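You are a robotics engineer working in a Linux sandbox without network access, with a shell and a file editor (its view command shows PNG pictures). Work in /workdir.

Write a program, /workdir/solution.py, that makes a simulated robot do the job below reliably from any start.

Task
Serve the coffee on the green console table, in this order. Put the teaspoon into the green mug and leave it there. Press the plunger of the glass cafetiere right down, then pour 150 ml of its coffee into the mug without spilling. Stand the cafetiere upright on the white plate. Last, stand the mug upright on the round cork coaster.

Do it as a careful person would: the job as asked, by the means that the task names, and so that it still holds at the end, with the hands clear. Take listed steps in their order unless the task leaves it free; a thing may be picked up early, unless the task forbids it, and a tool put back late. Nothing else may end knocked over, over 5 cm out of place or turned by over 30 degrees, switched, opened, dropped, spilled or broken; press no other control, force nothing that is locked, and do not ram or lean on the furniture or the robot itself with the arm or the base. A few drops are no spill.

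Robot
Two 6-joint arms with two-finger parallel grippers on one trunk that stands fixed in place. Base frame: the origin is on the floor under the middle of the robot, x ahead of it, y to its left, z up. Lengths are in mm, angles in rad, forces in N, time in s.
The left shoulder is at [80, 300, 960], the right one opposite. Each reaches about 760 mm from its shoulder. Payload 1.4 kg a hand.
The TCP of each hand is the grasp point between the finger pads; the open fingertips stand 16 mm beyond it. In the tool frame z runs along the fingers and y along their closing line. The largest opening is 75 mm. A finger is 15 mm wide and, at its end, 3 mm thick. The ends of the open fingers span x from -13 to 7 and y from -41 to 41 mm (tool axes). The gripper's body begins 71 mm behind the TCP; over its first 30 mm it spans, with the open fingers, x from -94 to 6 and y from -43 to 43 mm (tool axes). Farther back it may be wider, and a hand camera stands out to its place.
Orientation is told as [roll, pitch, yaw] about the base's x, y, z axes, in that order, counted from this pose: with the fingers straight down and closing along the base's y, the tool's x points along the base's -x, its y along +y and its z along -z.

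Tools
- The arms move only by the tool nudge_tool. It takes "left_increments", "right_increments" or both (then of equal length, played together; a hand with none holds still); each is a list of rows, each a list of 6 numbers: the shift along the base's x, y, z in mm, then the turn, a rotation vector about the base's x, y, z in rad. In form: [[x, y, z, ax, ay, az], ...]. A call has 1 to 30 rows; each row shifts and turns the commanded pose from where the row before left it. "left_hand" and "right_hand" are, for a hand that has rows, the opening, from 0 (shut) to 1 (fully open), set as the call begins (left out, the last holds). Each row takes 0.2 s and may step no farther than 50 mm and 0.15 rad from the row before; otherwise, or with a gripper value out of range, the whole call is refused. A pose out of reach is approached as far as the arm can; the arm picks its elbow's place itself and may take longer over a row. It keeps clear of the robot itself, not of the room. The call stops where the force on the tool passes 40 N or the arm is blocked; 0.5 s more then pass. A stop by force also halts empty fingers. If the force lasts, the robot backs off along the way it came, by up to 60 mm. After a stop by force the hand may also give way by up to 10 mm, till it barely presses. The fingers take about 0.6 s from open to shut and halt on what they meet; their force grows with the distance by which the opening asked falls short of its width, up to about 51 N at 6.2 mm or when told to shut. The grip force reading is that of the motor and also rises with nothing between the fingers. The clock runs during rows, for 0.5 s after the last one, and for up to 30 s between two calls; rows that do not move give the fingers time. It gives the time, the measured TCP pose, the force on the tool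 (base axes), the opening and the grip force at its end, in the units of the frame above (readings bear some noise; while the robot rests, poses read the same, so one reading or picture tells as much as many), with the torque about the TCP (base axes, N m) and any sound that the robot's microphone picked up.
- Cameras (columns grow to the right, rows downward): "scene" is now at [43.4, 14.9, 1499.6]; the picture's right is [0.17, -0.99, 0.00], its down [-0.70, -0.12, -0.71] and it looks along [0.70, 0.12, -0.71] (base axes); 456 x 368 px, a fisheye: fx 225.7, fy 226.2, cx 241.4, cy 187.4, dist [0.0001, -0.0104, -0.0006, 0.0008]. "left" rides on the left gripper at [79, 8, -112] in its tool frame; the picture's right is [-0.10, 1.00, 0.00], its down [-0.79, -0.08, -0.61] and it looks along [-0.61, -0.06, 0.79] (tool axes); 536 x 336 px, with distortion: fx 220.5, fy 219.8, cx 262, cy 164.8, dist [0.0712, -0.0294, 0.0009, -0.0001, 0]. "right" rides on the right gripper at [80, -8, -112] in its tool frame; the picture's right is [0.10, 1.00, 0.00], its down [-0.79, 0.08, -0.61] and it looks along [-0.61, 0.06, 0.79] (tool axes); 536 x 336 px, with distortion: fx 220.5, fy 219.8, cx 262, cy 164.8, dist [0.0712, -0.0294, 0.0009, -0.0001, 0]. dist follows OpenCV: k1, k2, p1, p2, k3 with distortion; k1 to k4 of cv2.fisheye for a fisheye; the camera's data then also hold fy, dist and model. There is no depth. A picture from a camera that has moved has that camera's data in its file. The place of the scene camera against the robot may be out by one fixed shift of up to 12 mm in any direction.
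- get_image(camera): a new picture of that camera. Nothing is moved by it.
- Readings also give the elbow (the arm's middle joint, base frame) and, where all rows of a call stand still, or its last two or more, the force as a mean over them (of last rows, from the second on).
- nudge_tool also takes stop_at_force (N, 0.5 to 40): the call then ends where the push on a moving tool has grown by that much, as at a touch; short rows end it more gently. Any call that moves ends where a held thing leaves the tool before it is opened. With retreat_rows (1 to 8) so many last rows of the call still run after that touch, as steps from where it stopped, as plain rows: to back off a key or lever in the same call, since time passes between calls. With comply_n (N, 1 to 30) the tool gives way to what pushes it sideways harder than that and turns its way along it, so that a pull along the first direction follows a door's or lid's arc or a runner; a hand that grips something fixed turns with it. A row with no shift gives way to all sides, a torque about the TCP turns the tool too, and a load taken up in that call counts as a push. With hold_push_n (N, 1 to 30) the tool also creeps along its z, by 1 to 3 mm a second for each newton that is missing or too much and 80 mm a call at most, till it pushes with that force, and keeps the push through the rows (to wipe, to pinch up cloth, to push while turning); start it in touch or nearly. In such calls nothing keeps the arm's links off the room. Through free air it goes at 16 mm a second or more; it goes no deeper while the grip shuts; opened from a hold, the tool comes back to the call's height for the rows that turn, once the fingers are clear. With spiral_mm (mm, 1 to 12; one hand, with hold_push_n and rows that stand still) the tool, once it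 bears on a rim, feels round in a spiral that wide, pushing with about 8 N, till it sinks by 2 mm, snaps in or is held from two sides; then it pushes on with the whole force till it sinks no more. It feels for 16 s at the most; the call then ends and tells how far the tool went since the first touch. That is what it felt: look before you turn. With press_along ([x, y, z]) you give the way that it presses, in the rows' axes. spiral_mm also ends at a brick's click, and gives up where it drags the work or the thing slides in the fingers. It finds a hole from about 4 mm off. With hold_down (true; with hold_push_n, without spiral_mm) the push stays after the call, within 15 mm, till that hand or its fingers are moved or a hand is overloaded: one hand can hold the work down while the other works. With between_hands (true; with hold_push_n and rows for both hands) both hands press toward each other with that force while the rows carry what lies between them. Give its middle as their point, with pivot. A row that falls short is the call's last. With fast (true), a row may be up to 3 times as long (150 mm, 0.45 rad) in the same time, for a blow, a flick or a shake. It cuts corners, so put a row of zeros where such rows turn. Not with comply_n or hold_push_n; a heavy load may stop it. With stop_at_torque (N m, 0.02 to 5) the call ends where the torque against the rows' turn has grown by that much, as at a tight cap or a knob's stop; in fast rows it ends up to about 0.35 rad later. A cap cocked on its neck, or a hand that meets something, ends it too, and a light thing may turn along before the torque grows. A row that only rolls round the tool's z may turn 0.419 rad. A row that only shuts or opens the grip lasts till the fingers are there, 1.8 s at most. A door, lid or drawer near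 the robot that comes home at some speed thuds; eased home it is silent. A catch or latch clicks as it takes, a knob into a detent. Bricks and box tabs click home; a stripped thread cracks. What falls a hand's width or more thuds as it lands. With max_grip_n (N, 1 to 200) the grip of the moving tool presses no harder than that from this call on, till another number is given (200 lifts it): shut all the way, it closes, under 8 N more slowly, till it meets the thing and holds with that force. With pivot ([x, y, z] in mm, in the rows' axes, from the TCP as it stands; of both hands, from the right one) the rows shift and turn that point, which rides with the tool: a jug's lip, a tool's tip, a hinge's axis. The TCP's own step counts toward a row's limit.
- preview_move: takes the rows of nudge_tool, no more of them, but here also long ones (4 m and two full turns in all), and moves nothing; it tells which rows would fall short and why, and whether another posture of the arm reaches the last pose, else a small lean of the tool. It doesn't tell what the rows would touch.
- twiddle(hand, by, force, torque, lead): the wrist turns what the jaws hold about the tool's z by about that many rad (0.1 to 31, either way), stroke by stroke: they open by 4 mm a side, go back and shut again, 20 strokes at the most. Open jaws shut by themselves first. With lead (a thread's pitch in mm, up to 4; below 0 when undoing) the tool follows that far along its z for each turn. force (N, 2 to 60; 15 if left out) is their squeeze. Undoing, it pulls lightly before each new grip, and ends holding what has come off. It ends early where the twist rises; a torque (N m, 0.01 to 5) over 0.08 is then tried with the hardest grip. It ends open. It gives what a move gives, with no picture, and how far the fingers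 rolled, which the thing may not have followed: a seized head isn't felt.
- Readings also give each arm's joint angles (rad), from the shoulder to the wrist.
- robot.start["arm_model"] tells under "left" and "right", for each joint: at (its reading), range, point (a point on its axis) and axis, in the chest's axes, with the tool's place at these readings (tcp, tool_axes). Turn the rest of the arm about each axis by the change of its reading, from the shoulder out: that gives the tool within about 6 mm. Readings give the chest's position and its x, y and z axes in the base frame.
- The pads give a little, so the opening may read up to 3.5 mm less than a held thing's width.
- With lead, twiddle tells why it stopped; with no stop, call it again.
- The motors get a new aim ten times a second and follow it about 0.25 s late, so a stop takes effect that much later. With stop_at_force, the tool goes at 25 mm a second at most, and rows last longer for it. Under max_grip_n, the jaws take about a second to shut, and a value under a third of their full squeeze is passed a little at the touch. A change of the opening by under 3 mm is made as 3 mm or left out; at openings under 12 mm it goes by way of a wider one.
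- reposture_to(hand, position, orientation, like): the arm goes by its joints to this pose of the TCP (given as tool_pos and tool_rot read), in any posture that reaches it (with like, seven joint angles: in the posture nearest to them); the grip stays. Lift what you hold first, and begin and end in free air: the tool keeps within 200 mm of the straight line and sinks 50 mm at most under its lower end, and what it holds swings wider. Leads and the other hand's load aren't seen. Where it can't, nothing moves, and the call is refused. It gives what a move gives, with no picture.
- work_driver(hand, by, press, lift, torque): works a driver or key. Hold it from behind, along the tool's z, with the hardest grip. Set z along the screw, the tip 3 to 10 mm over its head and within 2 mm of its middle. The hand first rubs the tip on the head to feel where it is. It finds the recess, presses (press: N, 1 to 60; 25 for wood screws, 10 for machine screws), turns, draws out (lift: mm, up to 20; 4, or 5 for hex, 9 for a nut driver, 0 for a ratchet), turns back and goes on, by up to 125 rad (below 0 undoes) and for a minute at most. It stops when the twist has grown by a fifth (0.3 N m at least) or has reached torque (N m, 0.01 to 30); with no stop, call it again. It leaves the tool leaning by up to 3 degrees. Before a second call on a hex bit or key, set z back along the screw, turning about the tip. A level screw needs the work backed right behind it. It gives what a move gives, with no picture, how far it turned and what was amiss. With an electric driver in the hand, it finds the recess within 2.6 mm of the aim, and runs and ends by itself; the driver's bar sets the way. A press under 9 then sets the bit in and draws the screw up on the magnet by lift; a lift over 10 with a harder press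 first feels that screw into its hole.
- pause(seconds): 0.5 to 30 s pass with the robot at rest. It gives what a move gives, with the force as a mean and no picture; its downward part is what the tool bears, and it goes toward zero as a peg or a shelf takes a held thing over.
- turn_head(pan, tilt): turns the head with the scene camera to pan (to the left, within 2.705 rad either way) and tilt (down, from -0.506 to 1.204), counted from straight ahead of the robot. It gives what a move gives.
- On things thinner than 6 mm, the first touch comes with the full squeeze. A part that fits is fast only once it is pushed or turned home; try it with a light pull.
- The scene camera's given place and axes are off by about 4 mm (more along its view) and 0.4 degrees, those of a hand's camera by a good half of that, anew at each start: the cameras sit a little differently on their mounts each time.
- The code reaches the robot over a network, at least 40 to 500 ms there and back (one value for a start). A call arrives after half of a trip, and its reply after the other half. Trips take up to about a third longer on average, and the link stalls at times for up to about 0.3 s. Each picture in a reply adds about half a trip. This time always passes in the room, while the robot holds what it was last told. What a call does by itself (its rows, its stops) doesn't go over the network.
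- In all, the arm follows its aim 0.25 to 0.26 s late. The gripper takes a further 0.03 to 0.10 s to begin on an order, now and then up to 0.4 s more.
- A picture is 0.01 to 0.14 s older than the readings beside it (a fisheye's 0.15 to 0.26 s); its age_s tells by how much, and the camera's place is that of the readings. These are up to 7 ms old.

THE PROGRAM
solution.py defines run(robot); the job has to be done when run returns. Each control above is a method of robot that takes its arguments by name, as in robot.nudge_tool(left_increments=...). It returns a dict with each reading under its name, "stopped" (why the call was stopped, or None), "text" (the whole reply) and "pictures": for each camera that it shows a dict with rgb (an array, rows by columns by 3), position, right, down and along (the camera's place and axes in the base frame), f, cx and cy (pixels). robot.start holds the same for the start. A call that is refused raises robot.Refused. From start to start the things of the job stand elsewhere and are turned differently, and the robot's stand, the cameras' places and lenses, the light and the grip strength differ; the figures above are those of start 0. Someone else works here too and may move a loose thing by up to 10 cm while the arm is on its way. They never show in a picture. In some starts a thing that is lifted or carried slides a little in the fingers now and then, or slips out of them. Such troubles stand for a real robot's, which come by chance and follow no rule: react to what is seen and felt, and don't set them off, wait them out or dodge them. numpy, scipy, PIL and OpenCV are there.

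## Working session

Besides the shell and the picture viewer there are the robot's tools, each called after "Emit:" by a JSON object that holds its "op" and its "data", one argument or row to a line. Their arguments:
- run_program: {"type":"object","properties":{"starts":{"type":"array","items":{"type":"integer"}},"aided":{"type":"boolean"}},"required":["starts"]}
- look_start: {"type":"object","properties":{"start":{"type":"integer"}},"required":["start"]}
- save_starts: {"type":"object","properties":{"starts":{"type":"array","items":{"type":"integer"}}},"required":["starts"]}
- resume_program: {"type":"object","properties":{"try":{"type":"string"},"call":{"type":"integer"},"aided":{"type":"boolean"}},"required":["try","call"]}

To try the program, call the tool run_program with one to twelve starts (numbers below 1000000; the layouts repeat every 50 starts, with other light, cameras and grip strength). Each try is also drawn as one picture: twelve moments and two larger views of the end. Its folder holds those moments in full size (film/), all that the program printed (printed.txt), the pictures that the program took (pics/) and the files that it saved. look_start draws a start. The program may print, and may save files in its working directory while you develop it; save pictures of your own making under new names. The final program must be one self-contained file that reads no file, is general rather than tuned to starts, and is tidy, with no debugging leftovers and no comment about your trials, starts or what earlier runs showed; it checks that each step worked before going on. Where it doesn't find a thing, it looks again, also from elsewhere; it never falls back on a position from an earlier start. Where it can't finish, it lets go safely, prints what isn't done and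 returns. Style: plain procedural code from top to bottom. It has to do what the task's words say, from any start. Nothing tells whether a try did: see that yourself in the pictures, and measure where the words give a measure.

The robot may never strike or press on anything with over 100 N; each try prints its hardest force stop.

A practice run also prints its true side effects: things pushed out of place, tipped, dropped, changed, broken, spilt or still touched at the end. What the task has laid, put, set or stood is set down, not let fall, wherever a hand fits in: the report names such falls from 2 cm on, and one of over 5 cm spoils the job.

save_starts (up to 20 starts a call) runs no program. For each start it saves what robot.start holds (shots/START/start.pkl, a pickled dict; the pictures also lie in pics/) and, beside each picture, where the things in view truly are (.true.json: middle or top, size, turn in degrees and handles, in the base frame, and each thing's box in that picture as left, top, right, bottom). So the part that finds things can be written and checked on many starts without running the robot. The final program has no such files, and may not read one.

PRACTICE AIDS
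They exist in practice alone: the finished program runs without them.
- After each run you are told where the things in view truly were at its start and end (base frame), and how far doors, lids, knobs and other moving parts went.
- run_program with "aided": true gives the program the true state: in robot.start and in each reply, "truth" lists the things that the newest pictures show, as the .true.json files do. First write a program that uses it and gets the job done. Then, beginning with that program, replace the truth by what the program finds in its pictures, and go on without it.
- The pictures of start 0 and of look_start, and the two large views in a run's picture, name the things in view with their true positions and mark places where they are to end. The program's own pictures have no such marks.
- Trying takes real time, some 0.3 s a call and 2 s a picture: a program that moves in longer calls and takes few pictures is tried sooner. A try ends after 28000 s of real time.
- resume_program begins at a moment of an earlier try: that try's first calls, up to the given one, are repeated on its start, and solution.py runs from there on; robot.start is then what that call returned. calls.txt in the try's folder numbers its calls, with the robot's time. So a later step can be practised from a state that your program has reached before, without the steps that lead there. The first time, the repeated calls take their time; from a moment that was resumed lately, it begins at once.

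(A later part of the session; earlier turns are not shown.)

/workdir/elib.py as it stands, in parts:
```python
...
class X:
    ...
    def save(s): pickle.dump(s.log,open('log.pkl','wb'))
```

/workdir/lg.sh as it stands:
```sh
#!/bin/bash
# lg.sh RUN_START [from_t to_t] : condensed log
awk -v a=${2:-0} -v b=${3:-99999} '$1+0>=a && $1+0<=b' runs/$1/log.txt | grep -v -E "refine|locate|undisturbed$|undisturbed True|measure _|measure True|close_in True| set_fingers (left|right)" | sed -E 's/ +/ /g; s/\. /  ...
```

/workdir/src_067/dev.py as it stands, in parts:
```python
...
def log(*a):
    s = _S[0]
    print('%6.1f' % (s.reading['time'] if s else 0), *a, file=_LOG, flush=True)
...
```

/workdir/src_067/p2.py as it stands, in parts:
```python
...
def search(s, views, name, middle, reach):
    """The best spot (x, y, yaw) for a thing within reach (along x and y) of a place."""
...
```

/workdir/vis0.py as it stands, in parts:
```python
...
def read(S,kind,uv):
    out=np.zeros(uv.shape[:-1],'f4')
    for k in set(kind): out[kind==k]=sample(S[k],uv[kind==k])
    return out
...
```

```bash
cd /workdir; W=200 ./lg.sh 069_start234 12 125 | cut -c1-200 | grep -v " pic "; cat > solution.py <<'E'
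def run(robot):
    s = robot.start
    print({k: s[k] for k in s if k.startswith('left') or k in ('stopped', 'time')})
    for c in ('left', 'scene', 'right'): robot.get_image(camera=c)
E
```

```text
 13.0 AT coaster [556.4 367 -2] mug [591.3 154.2 -172.1] plate [540.5 -269.9 -0.1] pot [603.6 -12.4 17.2] spoon [457 59.7 -95.1] knob 327.0 lean None ml 0
 13.0 SNAP 1 calls 10
 13.0 spoon_into_mug
 13.0 pinch_spoon left <[-81 -2 16] h90 p84 r-90>
 13.0 close_in left spoon <[-81 -2 16] h90 p84 r-90> _ 26.00
 13.0 travel left <[456 111 978] h-5 p84 r-90> 26.00
 41.3  l 27 <[456 111 978] h-5 p84 r-90> err [-1.7 -0.8 1.3] [0.1 0.1 -0.1] lag 3 F [-9.6,4.7,-4.7] gap 25.9 0.0 w0.0 
 44.9  l 3 <[463 139 944] h-6 p84 r-90> err [0.1 0.4 -4] [0 0.3 0] lag 5 F [6.0,-1.3,1.2] gap 25.9 0.0 w0.0 
 45.8  l 1 <[463 139 944] h-6 p84 r-90> err [-0.9 0.8 -0.5] [0.2 0.5 0] lag 8 F [-1.4,-0.6,-2.6] gap 25.9 0.1 w0.0 
 47.8  l 6 <[463 139 918] h-6 p84 r-90> err [0.6 -0.4 9.3] [-0.5 -0.5 -0.1] lag 13 F [4.1,-1.7,7.5] gap 25.9 0.1 w0.0 
 49.3 -> set_fingers 7.00
 49.3 -> pinch_spoon True
 50.9  l 4 <[463 139 953] h-6 p84 r-90> err [-0.9 1.4 3.7] [-0.1 -0 0.5] lag 4 F [-5.8,0.2,-3.8] gap 7.0 55.4 w0.0 
 50.9 dip_spoon left <[-81 -2 16] h90 p84 r-90>
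 50.9 travel left <[604 160 1137] h9 p18 r-2>
 56.5  l 22 <[604 160 1137] h9 p18 r-2> err [-1.1 -1.1 1.3] [-0.2 -0.2 -0.1] lag 3 F [-3.3,1.2,-0.8] gap 7.0 54.9 w0.0 
 56.5 has_moved mug
 56.5 -> has_moved False
 62.8  l 10 <[604 160 1025] h9 p18 r-2> err [-1 2.2 -1.7] [0.4 0.3 0.3] lag 5 F [-0.2,-0.4,2.6] gap 7.0 55.5 w0.0 
 62.8 let_go left 26.00 [-14.3 -0.5 -74.6]
 64.0  l 1 <[604 160 1025] h9 p18 r-2> err [-0.4 0.1 -2.3] [-0.1 0.1 0.2] lag 6 F [-7.5,3.1,-1.7] gap 7.0 55.6 w0.0 
 65.6 -> set_fingers 26.20
 67.5  l 6 <[538 150 1061] h9 p18 r-2> err [0.5 -1 -2.2] [0.1 0.2 0] lag 4 F [3.8,-1.7,2.2] gap 26.2 0.1 w0.0 
 67.5 peep -0.35
 67.5 travel left <[595 170 1127] h-41 p30 r-90> 0
 72.9  l 22 <[595 170 1127] h-41 p30 r-90> err [-0 0.5 2.2] [-0.1 -0.1 0] lag 3 F [-4.3,-0.5,-0.6] gap 0.0 41.5 w0.0 
 72.9 part mug [-0.6 0.7 1.8] 0.54
 72.9 LEAN 6
 72.9 ML 0 
 72.9 -> peep True
 72.9 -> spoon_into_mug True
 72.9 travel left <[310 410 1100] h-25 p38 r0> gap=0
 80.2  l 26 <[310 410 1100] h-25 p38 r-0> err [0.6 -0.9 -1.1] [-0.2 0.6 0.1] lag 4 F [2.1,0.6,3.8] gap 0.0 41.5 w0.0 
 80.2 AT coaster [555.3 367.9 -2] mug [589.1 157 -171.5] plate [539.6 -268 -0.2] pot [602 -9.7 17.7] knob 327.0 lean 178 ml 0
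 80.2 SNAP 2 calls 33
 80.2 press_plunger
 80.2 take_knob left 327.00 -0.52 -0.17
 80.2 close_in left pot <[0 0 329] h-47 p-10 r0> _ 52.00
 80.2 travel left <[542 24 1229] h-30 p-10 r-0> 52.00
 89.2  l 26 <[542 24 1229] h-30 p-10 r0> err [-0.4 -0 -0] [-0.1 -0.1 0.1] lag 7 F [-1.6,1.8,2.1] gap 52.4 0.0 w0.0 
 92.3  l 5 <[602 -11 1241] h-30 p-10 r0> err [-1.3 -1 1.5] [-0.3 -0.1 -0.3] lag 5 F [-10.1,6.8,-5.5] gap 52.4 0.0 w0.0 
 93.8 -> set_fingers 24.30
 93.8 -> take_knob True
 93.8 push_home left -0.52 -0.17
 98.6  l 20 <[602 -11 1123] h-30 p2 r0> err [0.4 -0.2 8.7] [-1 -0.9 0.2] lag 51 F [-2.5,2.3,0.7] gap 24.3 54.3 w-3.0 
 100.4  l 5 <[602 -11 1123] h-30 p2 r0> err [0.4 -0.2 -1] [-0.4 0.2 0.1] lag 79 F [1.4,-0.2,7.5] gap 24.3 54.4 w-5.0 
 102.1  l 5 <[602 -11 1123] h-30 p2 r0> err [0.4 0.3 -1.6] [-0.2 0.3 0.1] lag 94 F [2.7,-1.5,6.4] gap 24.3 54.6 w-7.0 
 103.3  l 2 <[602 -11 1123] h-30 p2 r0> err [0.3 0.2 2.4] [-0.6 -0.4 0.2] lag 6 F [-1.8,1.1,-0.8] gap 24.3 55.0 w0.0 
 103.3 -> push_home 121.81
 103.3 let_go left 52.00 [0 0 -70]
 104.2  l 1 <[602 -11 1123] h-30 p2 r0> err [0.2 0.3 2.9] [-0.7 -0.4 0.1] lag 6 F [-3.5,2.4,-0.7] gap 24.3 55.1 w0.0 
 105.8 -> set_fingers 52.40
 107.5  l 5 <[541 24 1125] h-30 p2 r0> err [1.1 -1.1 -3.2] [0.1 0.3 0.1] lag 7 F [5.9,-2.2,1.8] gap 52.4 0.1 w0.0 
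 107.5 knob_height _
 107.5 -> knob_height 211.00
 107.5 -> press_plunger True
 107.5 travel left <[310 410 1100] h-25 p38 r0> gap=0
 114.2  l 26 <[310 410 1100] h-25 p38 r-0> err [1.9 0.6 -0.1] [0.1 0.2 0.2] lag 2 F [1.3,-0.4,-0.1] gap 0.0 38.8 w0.0 
 114.2 AT coaster [555.1 368.7 -2.1] mug [589.4 157.6 -171.5] plate [540 -267.4 -0.3] pot [602.6 -8.5 17.9] knob 209.0 lean 178 ml 0
 114.2 SNAP 3 calls 51
 114.2 pour_coffee
 114.2 place_mug
 114.2 move_mug (2.56,<[-16 -37 92] h156 p48 r-0>,[525 108 -3])
 114.2 lift_mug <[-16 -37 92] h156 p48 r-0>
 114.2 close_in left mug <[-16 -37 92] h156 p48 r-0> _ 36.00
 114.2 travel left <[569 205 1077] h-15 p48 r-0> 36.00
```

Emit:
{"op": "resume_program", "data": {
  "try": "068_start234",
  "call": 26
}}

```text
start 234: the program ran to its end; ended at 75 s after 3 calls; force stops 0; side effects: teaspoon is still touched; picture: runs/070_start234/film.png
truly, at the start (base frame, mm): teaspoon middle [465.0, 106.0, 919.0], turned -97.0 degrees; green mug middle [573.0, 152.0, 962.0], turned -171.0 degrees; cafetiere plunger middle [605.0, -11.0, 1115.0], slid to 0.2 (shut 0.0, open 118.0); cafetiere middle [632.0, -3.0, 996.0], turned 17.0 degrees; side plate middle [542.0, -269.0, 922.0], turned 175.0 degrees; coaster middle [559.0, 365.0, 915.0], turned 78.0 degrees; left console drawer middle [597.0, 226.0, 808.0], slid to 0.0 (shut 0.0, open 270.0); right console drawer middle [597.0, -407.0, 808.0], slid to 0.0 (shut 0.0, open 270.0); fork middle [648.0, 227.0, 798.0], turned -180.0 degrees; middle console drawer middle [597.0, -90.0, 808.0], slid to 0.0 (shut 0.0, open 270.0); colander middle [640.0, 245.0, 604.0], turned -145.0 degrees
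truly, at the end (base frame, mm): teaspoon middle [513.0, 66.0, 947.0], turned -112.0 degrees; green mug middle [573.0, 152.0, 962.0], turned -171.0 degrees; cafetiere plunger middle [605.0, -11.0, 1115.0], slid to 0.2 (shut 0.0, open 118.0); cafetiere middle [632.0, -3.0, 996.0], turned 17.0 degrees; side plate middle [542.0, -269.0, 922.0], turned 175.0 degrees; coaster middle [559.0, 365.0, 915.0], turned 78.0 degrees; cafetiere lid middle [605.0, -11.0, 1094.0], turned 17.0 degrees; left console drawer middle [597.0, 226.0, 808.0], slid to 0.0 (shut 0.0, open 270.0); middle console drawer middle [597.0, -90.0, 808.0], slid to 0.0 (shut 0.0, open 270.0); egg middle [785.0, 47.0, 968.0], turned 180.0 degrees; egg middle [785.0, -8.0, 968.0], turned 180.0 degrees; egg rack middle [812.0, 75.0, 933.0], turned -180.0 degrees; egg middle [839.0, -8.0, 968.0], turned -180.0 degrees; egg middle [839.0, -63.0, 968.0], turned -180.0 degrees; wine bottle middle [835.0, -155.0, 1072.0], turned -130.0 degrees; colander middle [640.0, 245.0, 604.0], turned -145.0 degrees
truly, parts that move: cafetiere plunger slides from 0 (shut) to 118 (open) mm: 0.2 at the start, 0.2 to 0.2 on the way, 0.2 at the end; left console drawer slides from 0 (shut) to 270 (open) mm: 0 at the start, 0 to 0 on the way, 0 at the end; right console drawer slides from 0 (shut) to 270 (open) mm: 0 at the start, 0 to 0 on the way, 0 at the end; middle console drawer slides from 0 (shut) to 270 (open) mm: 0 at the start, 0 to 0 on the way, 0 at the end; blender dial turns from 0 (shut) to 90 (open) degrees: 0 at the start, 0 to 0 on the way, 0 at the end
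{'stopped': None, 'time': 74.0, 'left_tool_pos': [519.0, 85.6, 956.4], 'left_tool_rot': [0.234, -0.204, -1.803], 'left_force': [-10.3, 4.9, -4.2], 'left_torque': [0.02, -0.06, 0.04], 'left_finger_gap': 1.9, 'left_gripper_force': 54.9, 'left_joint angles': [0.475, 0.763, 0.0, 0.873, 1.227, 1.435, -1.285], 'left_elbow': [239.9, 206.9, 1151.1], "left joints allow a turn about the tool's z of": [0.698, -0.698]}
```

Emit:
{"op": "resume_program", "data": {
  "try": "068_start234",
  "call": 27
}}

```text
start 234: the program ran to its end; ended at 79 s after 3 calls; force stops 0; side effects: teaspoon is still touched; picture: runs/071_start234/film.png
truly, at the start (base frame, mm): teaspoon middle [465.0, 106.0, 919.0], turned -97.0 degrees; green mug middle [573.0, 152.0, 962.0], turned -171.0 degrees; cafetiere plunger middle [605.0, -11.0, 1115.0], slid to 0.2 (shut 0.0, open 118.0); cafetiere middle [632.0, -3.0, 996.0], turned 17.0 degrees; side plate middle [542.0, -269.0, 922.0], turned 175.0 degrees; coaster middle [559.0, 365.0, 915.0], turned 78.0 degrees; left console drawer middle [597.0, 226.0, 808.0], slid to 0.0 (shut 0.0, open 270.0); right console drawer middle [597.0, -407.0, 808.0], slid to 0.0 (shut 0.0, open 270.0); fork middle [648.0, 227.0, 798.0], turned -180.0 degrees; middle console drawer middle [597.0, -90.0, 808.0], slid to 0.0 (shut 0.0, open 270.0); colander middle [640.0, 245.0, 604.0], turned -145.0 degrees
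truly, at the end (base frame, mm): teaspoon middle [460.0, 117.0, 946.0], turned -102.0 degrees; green mug middle [573.0, 152.0, 962.0], turned -171.0 degrees; cafetiere plunger middle [605.0, -11.0, 1115.0], slid to 0.2 (shut 0.0, open 118.0); cafetiere middle [632.0, -3.0, 996.0], turned 17.0 degrees; side plate middle [542.0, -269.0, 922.0], turned 175.0 degrees; coaster middle [559.0, 365.0, 915.0], turned 78.0 degrees; left console drawer middle [597.0, 226.0, 808.0], slid to 0.0 (shut 0.0, open 270.0); cafetiere lid middle [605.0, -11.0, 1094.0], turned 17.0 degrees; middle console drawer middle [597.0, -90.0, 808.0], slid to 0.0 (shut 0.0, open 270.0); egg middle [785.0, 47.0, 968.0], turned 180.0 degrees; egg middle [785.0, -8.0, 968.0], turned 180.0 degrees; egg rack middle [812.0, 75.0, 933.0], turned -180.0 degrees; egg middle [839.0, -8.0, 968.0], turned -180.0 degrees; right console drawer middle [597.0, -407.0, 808.0], slid to 0.0 (shut 0.0, open 270.0); colander middle [640.0, 245.0, 604.0], turned -145.0 degrees; blender dial middle [691.0, -518.0, 986.0], turned to 0.0 degrees (shut 0.0, open 90.0)
truly, parts that move: cafetiere plunger slides from 0 (shut) to 118 (open) mm: 0.2 at the start, 0.2 to 0.2 on the way, 0.2 at the end; left console drawer slides from 0 (shut) to 270 (open) mm: 0 at the start, 0 to 0 on the way, 0 at the end; right console drawer slides from 0 (shut) to 270 (open) mm: 0 at the start, 0 to 0 on the way, 0 at the end; middle console drawer slides from 0 (shut) to 270 (open) mm: 0 at the start, 0 to 0 on the way, 0 at the end; blender dial turns from 0 (shut) to 90 (open) degrees: 0 at the start, 0 to 0 on the way, 0 at the end
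{'stopped': None, 'time': 77.8, 'left_tool_pos': [461.5, 136.8, 954.7], 'left_tool_rot': [0.226, -0.206, -1.616], 'left_force': [8.6, -3.8, 2.2], 'left_torque': [-0.02, 0.1, 0.01], 'left_finger_gap': 1.9, 'left_gripper_force': 54.9, 'left_joint angles': [0.44, 0.426, 0.0, 1.414, 1.014, 1.473, -1.138], 'left_elbow': [176.9, 244.9, 1200.1], "left joints allow a turn about the tool's z of": [0.873, -3.316]}
```

```bash
cd /workdir; cp final_068.py solution.py; ls -d runs/07*; ls runs/07*/pics
```

```text
runs/070_start234
runs/071_start234
runs/070_start234/pics:
035_left.json
035_left.png
036_scene.json
036_scene.png
037_right.json
037_right.png

runs/071_start234/pics:
037_left.json
037_left.png
038_scene.json
038_scene.png
039_right.json
039_right.png
```

```bash
cd /workdir; cat > solution.py <<'E'
def run(robot):
    s = robot.start
    print({k: s[k] for k in s if k in ('left_tool_pos', 'left_tool_rot', 'left_finger_gap', 'left_force', 'stopped', 'time')})
    for c in ('left', 'scene'): robot.get_image(camera=c)
E
```

```text
(no output)
```

Emit:
{"op": "resume_program", "data": {
  "try": "068_start234",
  "call": 29
}}

```text
start 234: the program ran to its end; ended at 81 s after 2 calls; force stops 0; side effects: teaspoon is still touched; picture: runs/072_start234/film.png
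truly, at the start (base frame, mm): teaspoon middle [465.0, 106.0, 919.0], turned -97.0 degrees; green mug middle [573.0, 152.0, 962.0], turned -171.0 degrees; cafetiere plunger middle [605.0, -11.0, 1115.0], slid to 0.2 (shut 0.0, open 118.0); cafetiere middle [632.0, -3.0, 996.0], turned 17.0 degrees; side plate middle [542.0, -269.0, 922.0], turned 175.0 degrees; coaster middle [559.0, 365.0, 915.0], turned 78.0 degrees; left console drawer middle [597.0, 226.0, 808.0], slid to 0.0 (shut 0.0, open 270.0); right console drawer middle [597.0, -407.0, 808.0], slid to 0.0 (shut 0.0, open 270.0); fork middle [648.0, 227.0, 798.0], turned -180.0 degrees; middle console drawer middle [597.0, -90.0, 808.0], slid to 0.0 (shut 0.0, open 270.0); colander middle [640.0, 245.0, 604.0], turned -145.0 degrees
truly, at the end (base frame, mm): teaspoon middle [462.0, 117.0, 922.0], turned -102.0 degrees; green mug middle [573.0, 152.0, 962.0], turned -171.0 degrees; cafetiere plunger middle [605.0, -11.0, 1115.0], slid to 0.2 (shut 0.0, open 118.0); cafetiere middle [632.0, -3.0, 996.0], turned 17.0 degrees; side plate middle [542.0, -269.0, 922.0], turned 175.0 degrees; coaster middle [559.0, 365.0, 915.0], turned 78.0 degrees; left console drawer middle [597.0, 226.0, 808.0], slid to 0.0 (shut 0.0, open 270.0); cafetiere lid middle [605.0, -11.0, 1094.0], turned 17.0 degrees; middle console drawer middle [597.0, -90.0, 808.0], slid to 0.0 (shut 0.0, open 270.0); egg middle [785.0, 47.0, 968.0], turned 180.0 degrees; egg rack middle [812.0, 75.0, 933.0], turned -180.0 degrees; egg middle [785.0, -8.0, 968.0], turned 180.0 degrees; colander middle [640.0, 245.0, 604.0], turned -145.0 degrees; egg middle [839.0, -8.0, 968.0], turned -180.0 degrees; mixing bowl middle [640.0, 245.0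, 578.0], turned -180.0 degrees; right console drawer middle [597.0, -407.0, 808.0], slid to 0.0 (shut 0.0, open 270.0)
truly, parts that move: cafetiere plunger slides from 0 (shut) to 118 (open) mm: 0.2 at the start, 0.2 to 0.2 on the way, 0.2 at the end; left console drawer slides from 0 (shut) to 270 (open) mm: 0 at the start, 0 to 0 on the way, 0 at the end; right console drawer slides from 0 (shut) to 270 (open) mm: 0 at the start, 0 to 0 on the way, 0 at the end; middle console drawer slides from 0 (shut) to 270 (open) mm: 0 at the start, 0 to 0 on the way, 0 at the end; blender dial turns from 0 (shut) to 90 (open) degrees: 0 at the start, 0 to 0 on the way, 0 at the end
{'stopped': None, 'time': 80.4, 'left_tool_pos': [463.4, 136.6, 930.8], 'left_tool_rot': [0.238, -0.208, -1.618], 'left_force': [2.9, -1.4, 5.8], 'left_finger_gap': 1.9}
```

Emit:
{"op": "resume_program", "data": {
  "try": "068_start234",
  "call": 30
}}

```text
start 234: the program ran to its end; ended at 83 s after 2 calls; force stops 0; side effects: teaspoon is still touched; picture: runs/073_start234/film.png
truly, at the start (base frame, mm): teaspoon middle [465.0, 106.0, 919.0], turned -97.0 degrees; green mug middle [573.0, 152.0, 962.0], turned -171.0 degrees; cafetiere plunger middle [605.0, -11.0, 1115.0], slid to 0.2 (shut 0.0, open 118.0); cafetiere middle [632.0, -3.0, 996.0], turned 17.0 degrees; side plate middle [542.0, -269.0, 922.0], turned 175.0 degrees; coaster middle [559.0, 365.0, 915.0], turned 78.0 degrees; left console drawer middle [597.0, 226.0, 808.0], slid to 0.0 (shut 0.0, open 270.0); right console drawer middle [597.0, -407.0, 808.0], slid to 0.0 (shut 0.0, open 270.0); fork middle [648.0, 227.0, 798.0], turned -180.0 degrees; middle console drawer middle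 [597.0, -90.0, 808.0], slid to 0.0 (shut 0.0, open 270.0); colander middle [640.0, 245.0, 604.0], turned -145.0 degrees
truly, at the end (base frame, mm): teaspoon middle [455.0, 116.0, 912.0], turned -144.0 degrees; green mug middle [573.0, 152.0, 962.0], turned -171.0 degrees; cafetiere plunger middle [605.0, -11.0, 1115.0], slid to 0.2 (shut 0.0, open 118.0); cafetiere middle [632.0, -3.0, 996.0], turned 17.0 degrees; side plate middle [542.0, -269.0, 922.0], turned 175.0 degrees; coaster middle [559.0, 365.0, 915.0], turned 78.0 degrees; left console drawer middle [597.0, 226.0, 808.0], slid to 0.0 (shut 0.0, open 270.0); cafetiere lid middle [605.0, -11.0, 1094.0], turned 17.0 degrees; middle console drawer middle [597.0, -90.0, 808.0], slid to 0.0 (shut 0.0, open 270.0); egg middle [785.0, 47.0, 968.0], turned 180.0 degrees; egg rack middle [812.0, 75.0, 933.0], turned -180.0 degrees; egg middle [785.0, -8.0, 968.0], turned 180.0 degrees; colander middle [640.0, 245.0, 604.0], turned -145.0 degrees; egg middle [839.0, -8.0, 968.0], turned -180.0 degrees; mixing bowl middle [640.0, 245.0, 578.0], turned -180.0 degrees; right console drawer middle [597.0, -407.0, 808.0], slid to 0.0 (shut 0.0, open 270.0)
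truly, parts that move: cafetiere plunger slides from 0 (shut) to 118 (open) mm: 0.2 at the start, 0.2 to 0.2 on the way, 0.2 at the end; left console drawer slides from 0 (shut) to 270 (open) mm: 0 at the start, 0 to 0 on the way, 0 at the end; right console drawer slides from 0 (shut) to 270 (open) mm: 0 at the start, 0 to 0 on the way, 0 at the end; middle console drawer slides from 0 (shut) to 270 (open) mm: 0 at the start, 0 to 0 on the way, 0 at the end; blender dial turns from 0 (shut) to 90 (open) degrees: 0 at the start, 0 to 0 on the way, 0 at the end
{'stopped': None, 'time': 82.0, 'left_tool_pos': [470.4, 135.7, 933.7], 'left_tool_rot': [0.269, -0.215, -1.625], 'left_force': [-0.5, 0.3, 3.0], 'left_finger_gap': 25.9}
```

```bash
cd /workdir; cp final_068.py solution.py; python - <<'E'
from PIL import Image
import glob
fs=[sorted(glob.glob('runs/07%d_start234/pics/*left.png'%i))[-1] for i in range(4)]
o=Image.new('RGB',(536*2,336*2))
for i,f in enumerate(fs): o.paste(Image.open(f).convert('RGB'),(i%2*536,i//2*336))
o.save('v/a.png')
E
```

```text
(no output)
```

View /workdir/v/a.png

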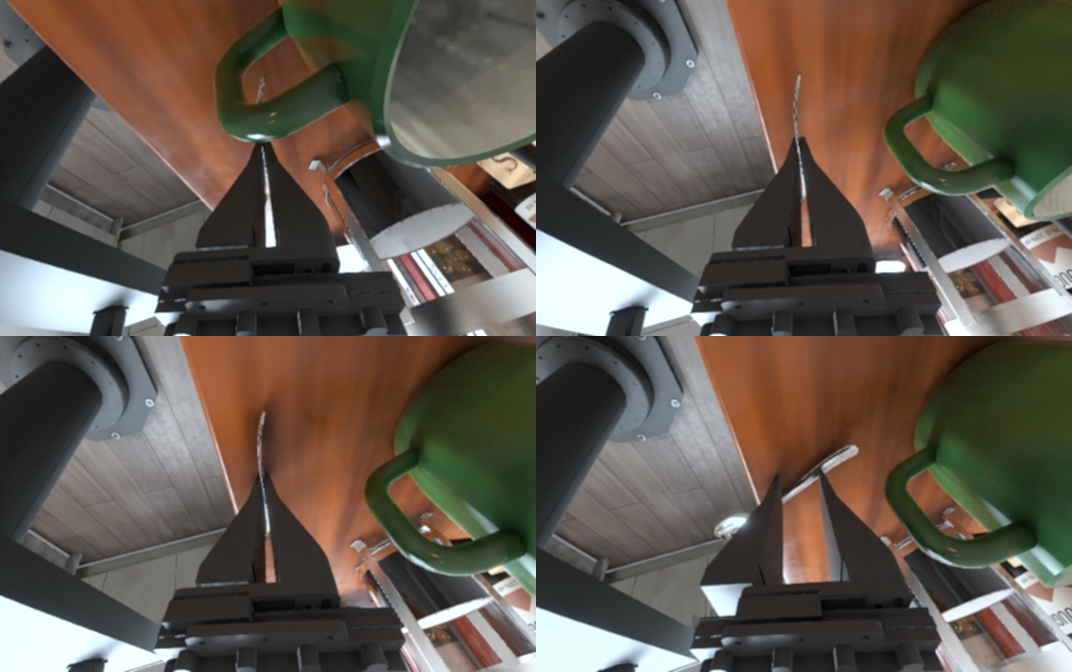

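```bash
cd /workdir; python - <<'E'
import glob,re,collections
rows=[]
for f in sorted(glob.glob('runs/0[4-6]*/log.txt')):
    L=open(f).read().split('\n')
    for i,l in enumerate(L):
        m=re.search(r' pinch_spoon (\w+) <\[(.*?)\] h(-?\d+) p(-?\d+) r(-?\d+)>',l)
        if m and '->' not in l:
            for j in range(i+1,min(i+40,len(L))):
                if '-> pinch_spoon' in L[j]:
                    g=[re.search(r'set_fingers ([\d.]+)',k) for k in L[i:j]];g=[float(k[1]) for k in g if k]
                    nxt=next((re.search(r'(dip_spoon|lay_spoon|let_go)',k)[1] for k in L[j:j+8] if re.search(r'(dip_spoon|lay_spoon|let_go)',k)),None)
                    if g: rows.append((f[5:17],m[2].split(),int(m[3]),int(m[4]),g[0],nxt,'True' in L[j]))
                    break
print(len(rows),sorted(collections.Counter(round(r[4]) for r in rows).items()))
for r in rows:
    if r[4]<4.5: print(r)
print(sorted(collections.Counter((round(float(r[1][0])/5)*5) for r in rows).items()))
E
```

```text
125 [(1, 3), (2, 8), (6, 37), (7, 76), (8, 1)]
('052_start150', ['-74.', '2.', '17.'], -149, 78, 1.6, 'dip_spoon', True)
('053_start165', ['-84.', '0.', '16.'], 0, 70, 1.4, 'dip_spoon', True)
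('055_start174', ['-81.', '2.', '16.'], -90, 84, 1.4, 'dip_spoon', True)
('062_start175', ['-69.', '5.', '15.'], -90, 72, 1.8, 'dip_spoon', True)
('064_start205', ['-62.', '5.', '16.'], -120, 69, 1.8, 'dip_spoon', True)
('065_start210', ['-62.', '-5.', '16.'], 120, 69, 1.7, 'lay_spoon', True)
('065_start241', ['-81.', '-2.', '16.'], 90, 84, 1.6, 'dip_spoon', True)
('065_start252', ['-62.', '5.', '16.'], -120, 69, 1.5, 'dip_spoon', True)
('066_start215', ['-84.', '0.', '16.'], 0, 70, 1.4, 'dip_spoon', True)
('067_start223', ['-74.', '2.', '17.'], -149, 78, 1.5, 'dip_spoon', True)
('067_start225', ['-69.', '5.', '15.'], -90, 72, 1.6, 'dip_spoon', True)
[(-110, 1), (-85, 42), (-80, 37), (-75, 32), (-70, 5), (-65, 1), (-60, 7)]
```

```bash
cd /workdir; ls; wc -l src/p*.py; grep -n "def " src/p4.py
```

```text
__pycache__
build.sh
common.py
cs.py
dv.py
e.py
e1.py
e2.py
e3.py
ed.py
elib.py
err1.py
err2.py
final_068.py
fr.py
kin0.py
kp.py
lg.sh
lib0.py
lv.py
mont.py
o1.txt
o2.txt
ov.py
ov2.py
pics
pk.py
pl.sh
resume.txt
rp.py
runs
s2a.txt
s2b.txt
shots
sim.py
sim1.py
sim2.py
sim3.py
sm.sh
sol_023.py
solution.py
src
src_024
src_029
src_031
src_036
src_038
src_051
src_057
src_062
src_063
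src_064
src_067
srch.py
start0
t.py
t10.py
t11.py
t12.py
t13.py
t14.py
t15.py
t16.py
t17.py
t18.py
t19.py
t2.py
t20.py
t21.py
t22.py
t23.py
t24.py
t25.py
t26.py
t27.py
t28.py
t29.py
t3.py
t30.py
t31.py
t32.py
t33.py
t34.py
t35.py
t36.py
t37.py
t38.py
t4.py
t40.py
t41.py
t42.py
t43.py
t44.py
t45.py
t46.py
t47.py
t48.py
t49.py
t5.py
t50.py
t51.py
t52.py
t53.py
t54.py
t55.py
t56.py
t57.py
t58.py
t59.py
t6.py
t60.py
t61.py
t62.py
t63.py
t64.py
t65.py
t66.py
t7.py
t70.py
t71.py
t72.py
t8.py
t9.py
tab.py
uw.py
v
vis0.py
vw.py
  180 src/p1.py
  393 src/p2.py
  220 src/p3.py
  525 src/p4.py
  433 src/p5.py
  194 src/p6.py
   60 src/p9.py
 2005 total
10:def take(s, camera):
14:def floor_at(s, spot):
19:def frame_at(s, spot, lift=0.0):
23:def level_stances(s, name):
29:def leaning_stances(s):
36:def best_stance(s, views, name, stances):
45:def locate(s, views, name):
65:def has_gone(s, views, name, share):
74:def find_clutter(s, view):
94:def at_rest(s, hand):
98:def rest(s, hand):
103:def survey(s):
140:def undisturbed(s):
151:def has_moved(s, name):
163:def measure(s, view, name):
177:def bare_table(s, middle, radius):
185:def ease(hand, poses, solids, gap, room=15.0, load=(0.0, UP), other=None):
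197:def close_in(s, hand, name, grip, standoffs, gap):
207:def drawn_back(hand, pose, retreat):
215:def let_go(s, hand, gap, retreat):
233:def peeping_pose(s, best_sight, other=None):
250:def mug_in_view(s, view):
256:def light_in_mug(s, view, mug, points):
265:def spoon_lean(s, view, mug):
272:    def on_rings(shade, radii, shift=0.0):
287:def coffee_in_mug(s, view, mug):
303:def peep(s, sight, other=None):
325:def spoon_grip(flip, slant, cant, at_end):
333:def spoon_standoff(grip):
337:def pinch_ease(hand, frame, grip, solids):
342:def spoon_grips(slants, cants, at_end=False):
348:def spoon_picks(s):
358:def spoon_dip(s, hand, grip):
377:def best_pick(s, picks):
386:def spoon_beds(s, solids):
401:def best_relay(s, picks):
424:def holds_spoon(s, hand):
431:def pinch_spoon(s, hand, grip):
446:def pick_spoon(s, hand, grip):
454:def draw_spoon(s):
474:def lay_spoon(s, hand, grip, frame):
486:def dip_spoon(s, hand, grip):
504:def spoon_into_mug(s):
```

```bash
cd /workdir; sed -n 150,232p src/p4.py; sed -n 320,525p src/p4.py
```

```text
def has_moved(s, name):
    """Whether a thing clearly shows better somewhere near its place than there; if so, that becomes its place."""
    views, old = [take(s, camera) for camera in CAMERAS], s.x[SLOT[name]].copy()
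    new = search(s, views, name, old, (115, 115))
    before, now = scores(s, views, name, outline(s, name), np.array([old, new]))
    if length((new - old)[:2]) < 15 or now < before + 3 or support(s, views, name, new) < ENOUGH_SUPPORT[name]:
        return False
    s.x[SLOT[name]] = new
    forget(s, name)
    return True


def measure(s, view, name):
    """Set the estimate by a close picture of a thing. False if that does not show it where it was."""
    before = s.x, s.cov
    for joints, strictness in ((0.4 * DEG, 1.0), (1.8 * DEG, 1.4)):
        doubt(s, view.name, [joints] * 6)
        doubt(s, name, [2.5, 2.5, 3 * DEG])
        refine(s, view, sorted(s.known))
        if support(s, [view], name, s.x[SLOT[name]]) > strictness * ENOUGH_SUPPORT[name]:
            return True
        s.x, s.cov = before
    s.handled.add(name)
    return False


def bare_table(s, middle, radius):
    """Whether the last survey showed bare wood round a place, as far as the things let it be seen."""
    camera = camera_pose(s.views[0], s.x)
    points = np.r_[middle[:2], TABLE] + np.vstack([r * radius * toward(np.arange(12) * np.pi / 6) for r in (0.5, 1.0)])
    wood = sample(s.views[0], WOOD, project(s.views[0], camera, points))
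    return np.mean(np.nan_to_num(wood) + hidden_by_others(s, None, points, camera[0]) > 0.5) > 0.85


def ease(hand, poses, solids, gap, room=15.0, load=(0.0, UP), other=None):
    """1 if the arm takes all these poses with joint range and room to spare, falling to 0 where either runs out."""
    joints = [joints_for(hand, pose) for pose in poses]
    spare = min(joint_margin(q) for q in joints) / 0.2
    if spare > 0 and load[0]:
        spare = min(spare, 0.5 + min(joint_margin(q + sag(hand, q, *load)) for q in joints) / 0.1)
    if spare <= 0:
        return spare
    other = RESTING_ARM[other_hand(hand)] if other is None else other
    return min(1.0, spare, min(clearance(hand, q, solids, other, gap) for q in joints) / room)


def close_in(s, hand, name, grip, standoffs, gap):
    """Come up to a grip (in the thing's frame), measuring the thing from each standoff (a shift of that grip)."""
    for i, shift in enumerate(standoffs):
        pose = compose(thing_pose(s, name), shifted(grip, shift))
        stopped = slide(s, hand, pose, 15) if i else travel(s, hand, pose, gap)
        if stopped or not undisturbed(s) or not measure(s, take(s, hand), name):
            return False
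    return True


def drawn_back(hand, pose, retreat):
    """A pose shifted in the tool's axes, and turned toward the arm's line as far as the joints' range calls for."""
    point = pose[0] + pose[1] @ retreat
    off_line = wrap(bearing(point - shoulder(hand)) - bearing(pose[1][:, 2]))
    ends = [(point, spin(UP * share * off_line) @ pose[1]) for share in np.linspace(0, 0.4, 9)]
    return next((end for end in ends if joint_margin(joints_for(hand, end)) > 0), ends[0])


def let_go(s, hand, gap, retreat):
    """Open the fingers and draw the hand back by a shift in the tool's axes."""
    arm = s.arm[hand]
    s.handled |= {s.held} - {None}
    s.held, arm.balls = None, NO_BALLS
    follow(s, hand, [arm.goal if pose_error(s, hand) < 25 else true_pose(s, hand)], [0.0])
    set_fingers(s, hand, gap)
    clear = drawn_back(hand, arm.goal, retreat)
    if slide(s, hand, clear, 15):
        rest(s, other_hand(hand))
        slide(s, hand, clear, 15)


# ---------------------------------------------------------------- looking into the mug

MUG_FLOOR, MUG_BORE = 9.5, 38.8


SPOON_GAP, DIP_DEPTH = 26.0, 112.0
HOPELESS = 100.0        # the cost of a place from which the spoon cannot be got into the mug
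SPOON_TIP = np.array([22.0, 0.0, 9.0])


def spoon_grip(flip, slant, cant, at_end):
    """A pinch on the stem, or on its very end; unflipped, the bowl is on the side of the hand's camera."""
    axes = spin(EX * cant) @ spin(EY * slant) @ spin(EX * np.pi) @ spin(UP * np.pi * flip)
    along = -101 if at_end else min(-86 + (abs(cant) + 0.4 * abs(slant)) / DEG, -64)        # the stem is arched
    pinch = along * EX + 5 * abs(np.sin(slant)) * UP
    return pinch - axes @ [1, 0, 16], axes


def spoon_standoff(grip):
    return 30 * grip[1][:, 0] - 35 * grip[1][:, 2] + 15 * UP


def pinch_ease(hand, frame, grip, solids):
    poses = [compose(frame, shifted(grip, shift)) for shift in (0 * UP, 25 * UP, spoon_standoff(grip))]
    return ease(hand, poses, solids, SPOON_GAP)


def spoon_grips(slants, cants, at_end=False):
    """(cost, hand, grip) for pinches with these slants and cants in degrees; the plain one is the safest."""
    return [((slant / 40) ** 2 + (cant / 16) ** 2, hand, spoon_grip(flip, slant * DEG, cant * DEG, at_end))
            for hand, flip, slant, cant in product(SIDE, (0, 1), slants, cants)]


def spoon_picks(s):
    """The (cost, hand, grip) that can take the spoon, the handiest first."""
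    solids, frame, found = obstacles(s, ["spoon"]), thing_pose(s, "spoon"), []
    for cost, hand, grip in spoon_grips(range(-40, 41, 10), range(-18, 19, 6)):
        spare = pinch_ease(hand, frame, grip, solids)
        if spare > 0.15:
            found.append((cost + 1 - spare, hand, grip))
    return by_cost(found)


def spoon_dip(s, hand, grip):
    """(cost, pose): the tool pose that stands the spoon in the mug, leaning away from the robot or to its left."""
    mug, balls, best = place(s, "mug"), hand_balls(SPOON_GAP), (np.inf, None)
    solids, rim = obstacles(s, ["mug", "spoon"]), np.array(cylinders("mug", s.x[SLOT["mug"]]))
    for lean, tilt, twirl in product(range(-60, 121, 15), (18, 11), range(0, 360, 15)):
        axes = spin(UP * lean * DEG) @ spin(EY * (90 + tilt) * DEG) @ spin(EX * twirl * DEG)
        tcp, tool = compose((mug - 10 * toward(lean * DEG) + 12 * UP - axes @ SPOON_TIP, axes), grip)
        cost = ((lean - 15) / 70) ** 2 + (18 - tilt) / 14
        if cost > best[0] or joint_margin(joints_for(hand, (tcp, tool))) < 0:
            continue
        lift = max(0, 3 - room_around(np.c_[tcp + balls[:, :3] @ tool.T, balls[:, 3]], rim))
        pose, cost = (tcp + lift * UP, tool), cost + (lift / 8) ** 2
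        if lift < 14 and cost < best[0]:
            spare = ease(hand, [pose, shifted(pose, DIP_DEPTH * UP)], solids, SPOON_GAP)
            if spare > 0.15 and cost + 2 * (1 - spare) < best[0]:
                best = (cost + 2 * (1 - spare), pose)
    return best


def best_pick(s, picks):
    """(cost, hand, grip) of the pick after which the spoon goes into the mug most easily."""
    best = (np.inf, None, None)
    for cost, hand, grip in picks:
        if cost < best[0]:
            best = by_cost([best, (cost + spoon_dip(s, hand, grip)[0], hand, grip)])[0]
    return best


def spoon_beds(s, solids):
    """(cost, frame) for laying the spoon on bare table, clear of the things and of the front edge."""
    now, beds = s.x[SLOT["spoon"]], []
    for x, y in product(np.arange(s.front + 32, 620, 24), range(-300, 401, 35)):
        if bare_table(s, np.array([x, y]), 28):
            for angle in np.arange(-180, 180, 15) * DEG:
                along = [x, y, TABLE] + np.outer([60, 20, -20, -60], toward(angle))
                edge, frame = along[:, 0].min() - s.front, (along[0] - 10 * toward(angle), spin(UP * angle))
                if (edge > 30 and room_around(np.c_[along, [30] * 4], solids) > 0
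                        and all(bare_table(s, end, 28) for end in along[::3])):
                    detour = length(frame[0][:2] - now[:2]) / 300 + abs(wrap(angle - now[2])) / 5
                    beds.append((detour + ramp(edge, 55, 30), frame))
    return beds


def best_relay(s, picks):
    """(cost, hand, grip, frame): by which pick and where to lay the spoon, so that it is easy to take for the mug.

    It may have to be laid more than once. If no place helps, the nearest one is given.
    """
    solids, grips = obstacles(s, ["spoon"]), spoon_grips((-35, -20, 0, 20), [0])
    beds = spoon_beds(s, solids)
    spare = np.reshape([pinch_ease(hand, bed[1], grip, solids) for bed in beds for _, hand, grip in grips],
                       (len(beds), len(grips)))
    laying = np.array([cost for cost, _ in beds])
    taking = np.where(spare > 0.3, 2 * (1 - spare), np.inf) + [cost for cost, _, _ in grips]
    onward = np.array([spoon_dip(s, hand, grip)[0] for _, hand, grip in grips])     # once it is held by each grip
    for _ in range(3):
        costs = laying + np.min(taking + onward, 1, initial=HOPELESS)
        onward = np.minimum(onward, 2.5 + np.min(np.where(spare > 0.4, costs[:, None], np.inf), 0, initial=np.inf))
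    best = (np.inf, None, None, None)
    for cost, (_, frame) in by_cost(zip(costs, beds)):
        for own, hand, grip in picks[:60]:
            if cost + own < best[0] and pinch_ease(hand, frame, grip, solids) > 0.3:
                best = (cost + own, hand, grip, frame)
    return best


def holds_spoon(s, hand):
    if finger_gap(s, hand) > 0.5:
        return True
    let_go(s, hand, SPOON_GAP, -40 * UP)
    return False


def pinch_spoon(s, hand, grip):
    """Pinch the stem with the fingertips on the table. Whether they have it."""
    if not close_in(s, hand, "spoon", grip, [spoon_standoff(grip)], SPOON_GAP):
        return False
    pose = compose(thing_pose(s, "spoon"), grip)
    slide(s, hand, shifted(pose, 16 * UP), 15)
    settle(s, hand)
    slide(s, hand, shifted(pose, -10 * UP), 5)
    set_fingers(s, hand, 0)
    s.known.discard("spoon")
    along = np.outer([-110, -50, -25, 0], EX) + 7 * UP
    s.held, s.arm[hand].balls = "spoon", np.c_[(along - grip[0]) @ grip[1], [8, 10, 10, 22]]
    return holds_spoon(s, hand)


def pick_spoon(s, hand, grip):
    """Pinch the stem and lift it a little. Whether the hand has it."""
    if not pinch_spoon(s, hand, grip):
        return False
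    slide(s, hand, shifted(compose(thing_pose(s, "spoon"), grip), 25 * UP), 10)
    return holds_spoon(s, hand)


def draw_spoon(s):
    """Draw a spoon that lies too far off nearer along the table, by the end of its stem. False if no hand can."""
    solids, frame, plans = obstacles(s, ["spoon"]), thing_pose(s, "spoon"), []
    shifts, beyond = [-far * frame[1][:, 0] for far in range(0, 141, 20)], frame[0] - 150 * frame[1][:, 0]
    shifts = list(takewhile(lambda shift: shift[0] <= 0 and bare_table(s, beyond + shift, 20), shifts))
    for cost, hand, grip in spoon_grips(range(-50, 51, 10), range(-12, 13, 6), True):
        eases = (pinch_ease(hand, shifted(frame, shift), grip, solids) for shift in shifts)
        eases = list(takewhile(lambda spare: spare > 0.15, eases))
        if len(eases) > 1:
            plans.append((cost + 1 - min(eases) - 0.2 * len(eases), (hand, grip, shifts[len(eases) - 1])))
    if not plans:
        return False
    hand, grip, shift = cheapest(plans)[1]
    if pinch_spoon(s, hand, grip):
        pose = compose(thing_pose(s, "spoon"), grip)
        follow(s, hand, [shifted(pose, -2 * UP)] + line(pose, shifted(pose, shift), 10))
        let_go(s, hand, SPOON_GAP, -50 * UP)
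    return True


def lay_spoon(s, hand, grip, frame):
    """Lay the spoon that the hand holds down in a frame or, if the way there is barred, back where it lay."""
    for pose in (compose(frame, grip), compose(thing_pose(s, "spoon"), grip)):
        stopped = travel(s, hand, shifted(pose, 30 * UP))
        if not holds_spoon(s, hand):
            return
        if not stopped:
            slide(s, hand, shifted(pose, -3 * UP), 8)
            break
    let_go(s, hand, SPOON_GAP, -50 * UP)


def dip_spoon(s, hand, grip):
    """Stand the spoon that the hand holds in the mug; if the hand cannot get there, lay the spoon down again."""
    for _ in range(3):
        pose = spoon_dip(s, hand, grip)[1]
        if pose is None:
            break
        stopped = travel(s, hand, shifted(pose, DIP_DEPTH * UP))
        if not holds_spoon(s, hand):
            return
        if not (has_moved(s, "mug") or stopped):
            slide(s, hand, pose, 12)
            settle(s, hand, 4)
            s.put_at = bearing(-compose(pose, inverse(grip))[1][:, 0]) - yaw(s, "mug")
            let_go(s, hand, SPOON_GAP, 15 * pose[1][2] - 70 * UP)
            return
    lay_spoon(s, hand, grip, best_relay(s, [(0.0, hand, grip)])[3] or thing_pose(s, "spoon"))


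def spoon_into_mug(s):
    """One attempt at standing the spoon in the mug, or at laying it or moving the mug so that the next attempt can."""
    if "spoon" in s.known:
        picks = spoon_picks(s)
        if not (picks and picks[0][0] < 1.2 + s.detours) and draw_spoon(s):
            return False
        cost, hand, grip = best_pick(s, picks)
        relay = best_relay(s, picks) if cost > 3.5 else (np.inf,)
        if relay[0] + 1.0 + s.detours < min(cost, 8.0 + 5 * s.detours):
            if pick_spoon(s, *relay[1:3]):
                s.detours += 1
                lay_spoon(s, *relay[1:])
            return False
        if cost > 5.0 + 3 * s.detours:
            s.detours, stem = s.detours + 1, place(s, "spoon") - 70 * toward(yaw(s, "spoon"))
            move_mug(s, best_mug_move(s, [(stem[0] - back, stem[1], 70, TABLE + 100, 0) for back in (0, 70)]))
            return False
        if not pick_spoon(s, hand, grip):
            return False
        dip_spoon(s, hand, grip)
        rest(s, "right")
    return any(peep(s, sight) and s.lean is not None for sight in (-20 * DEG, -60 * DEG))
```

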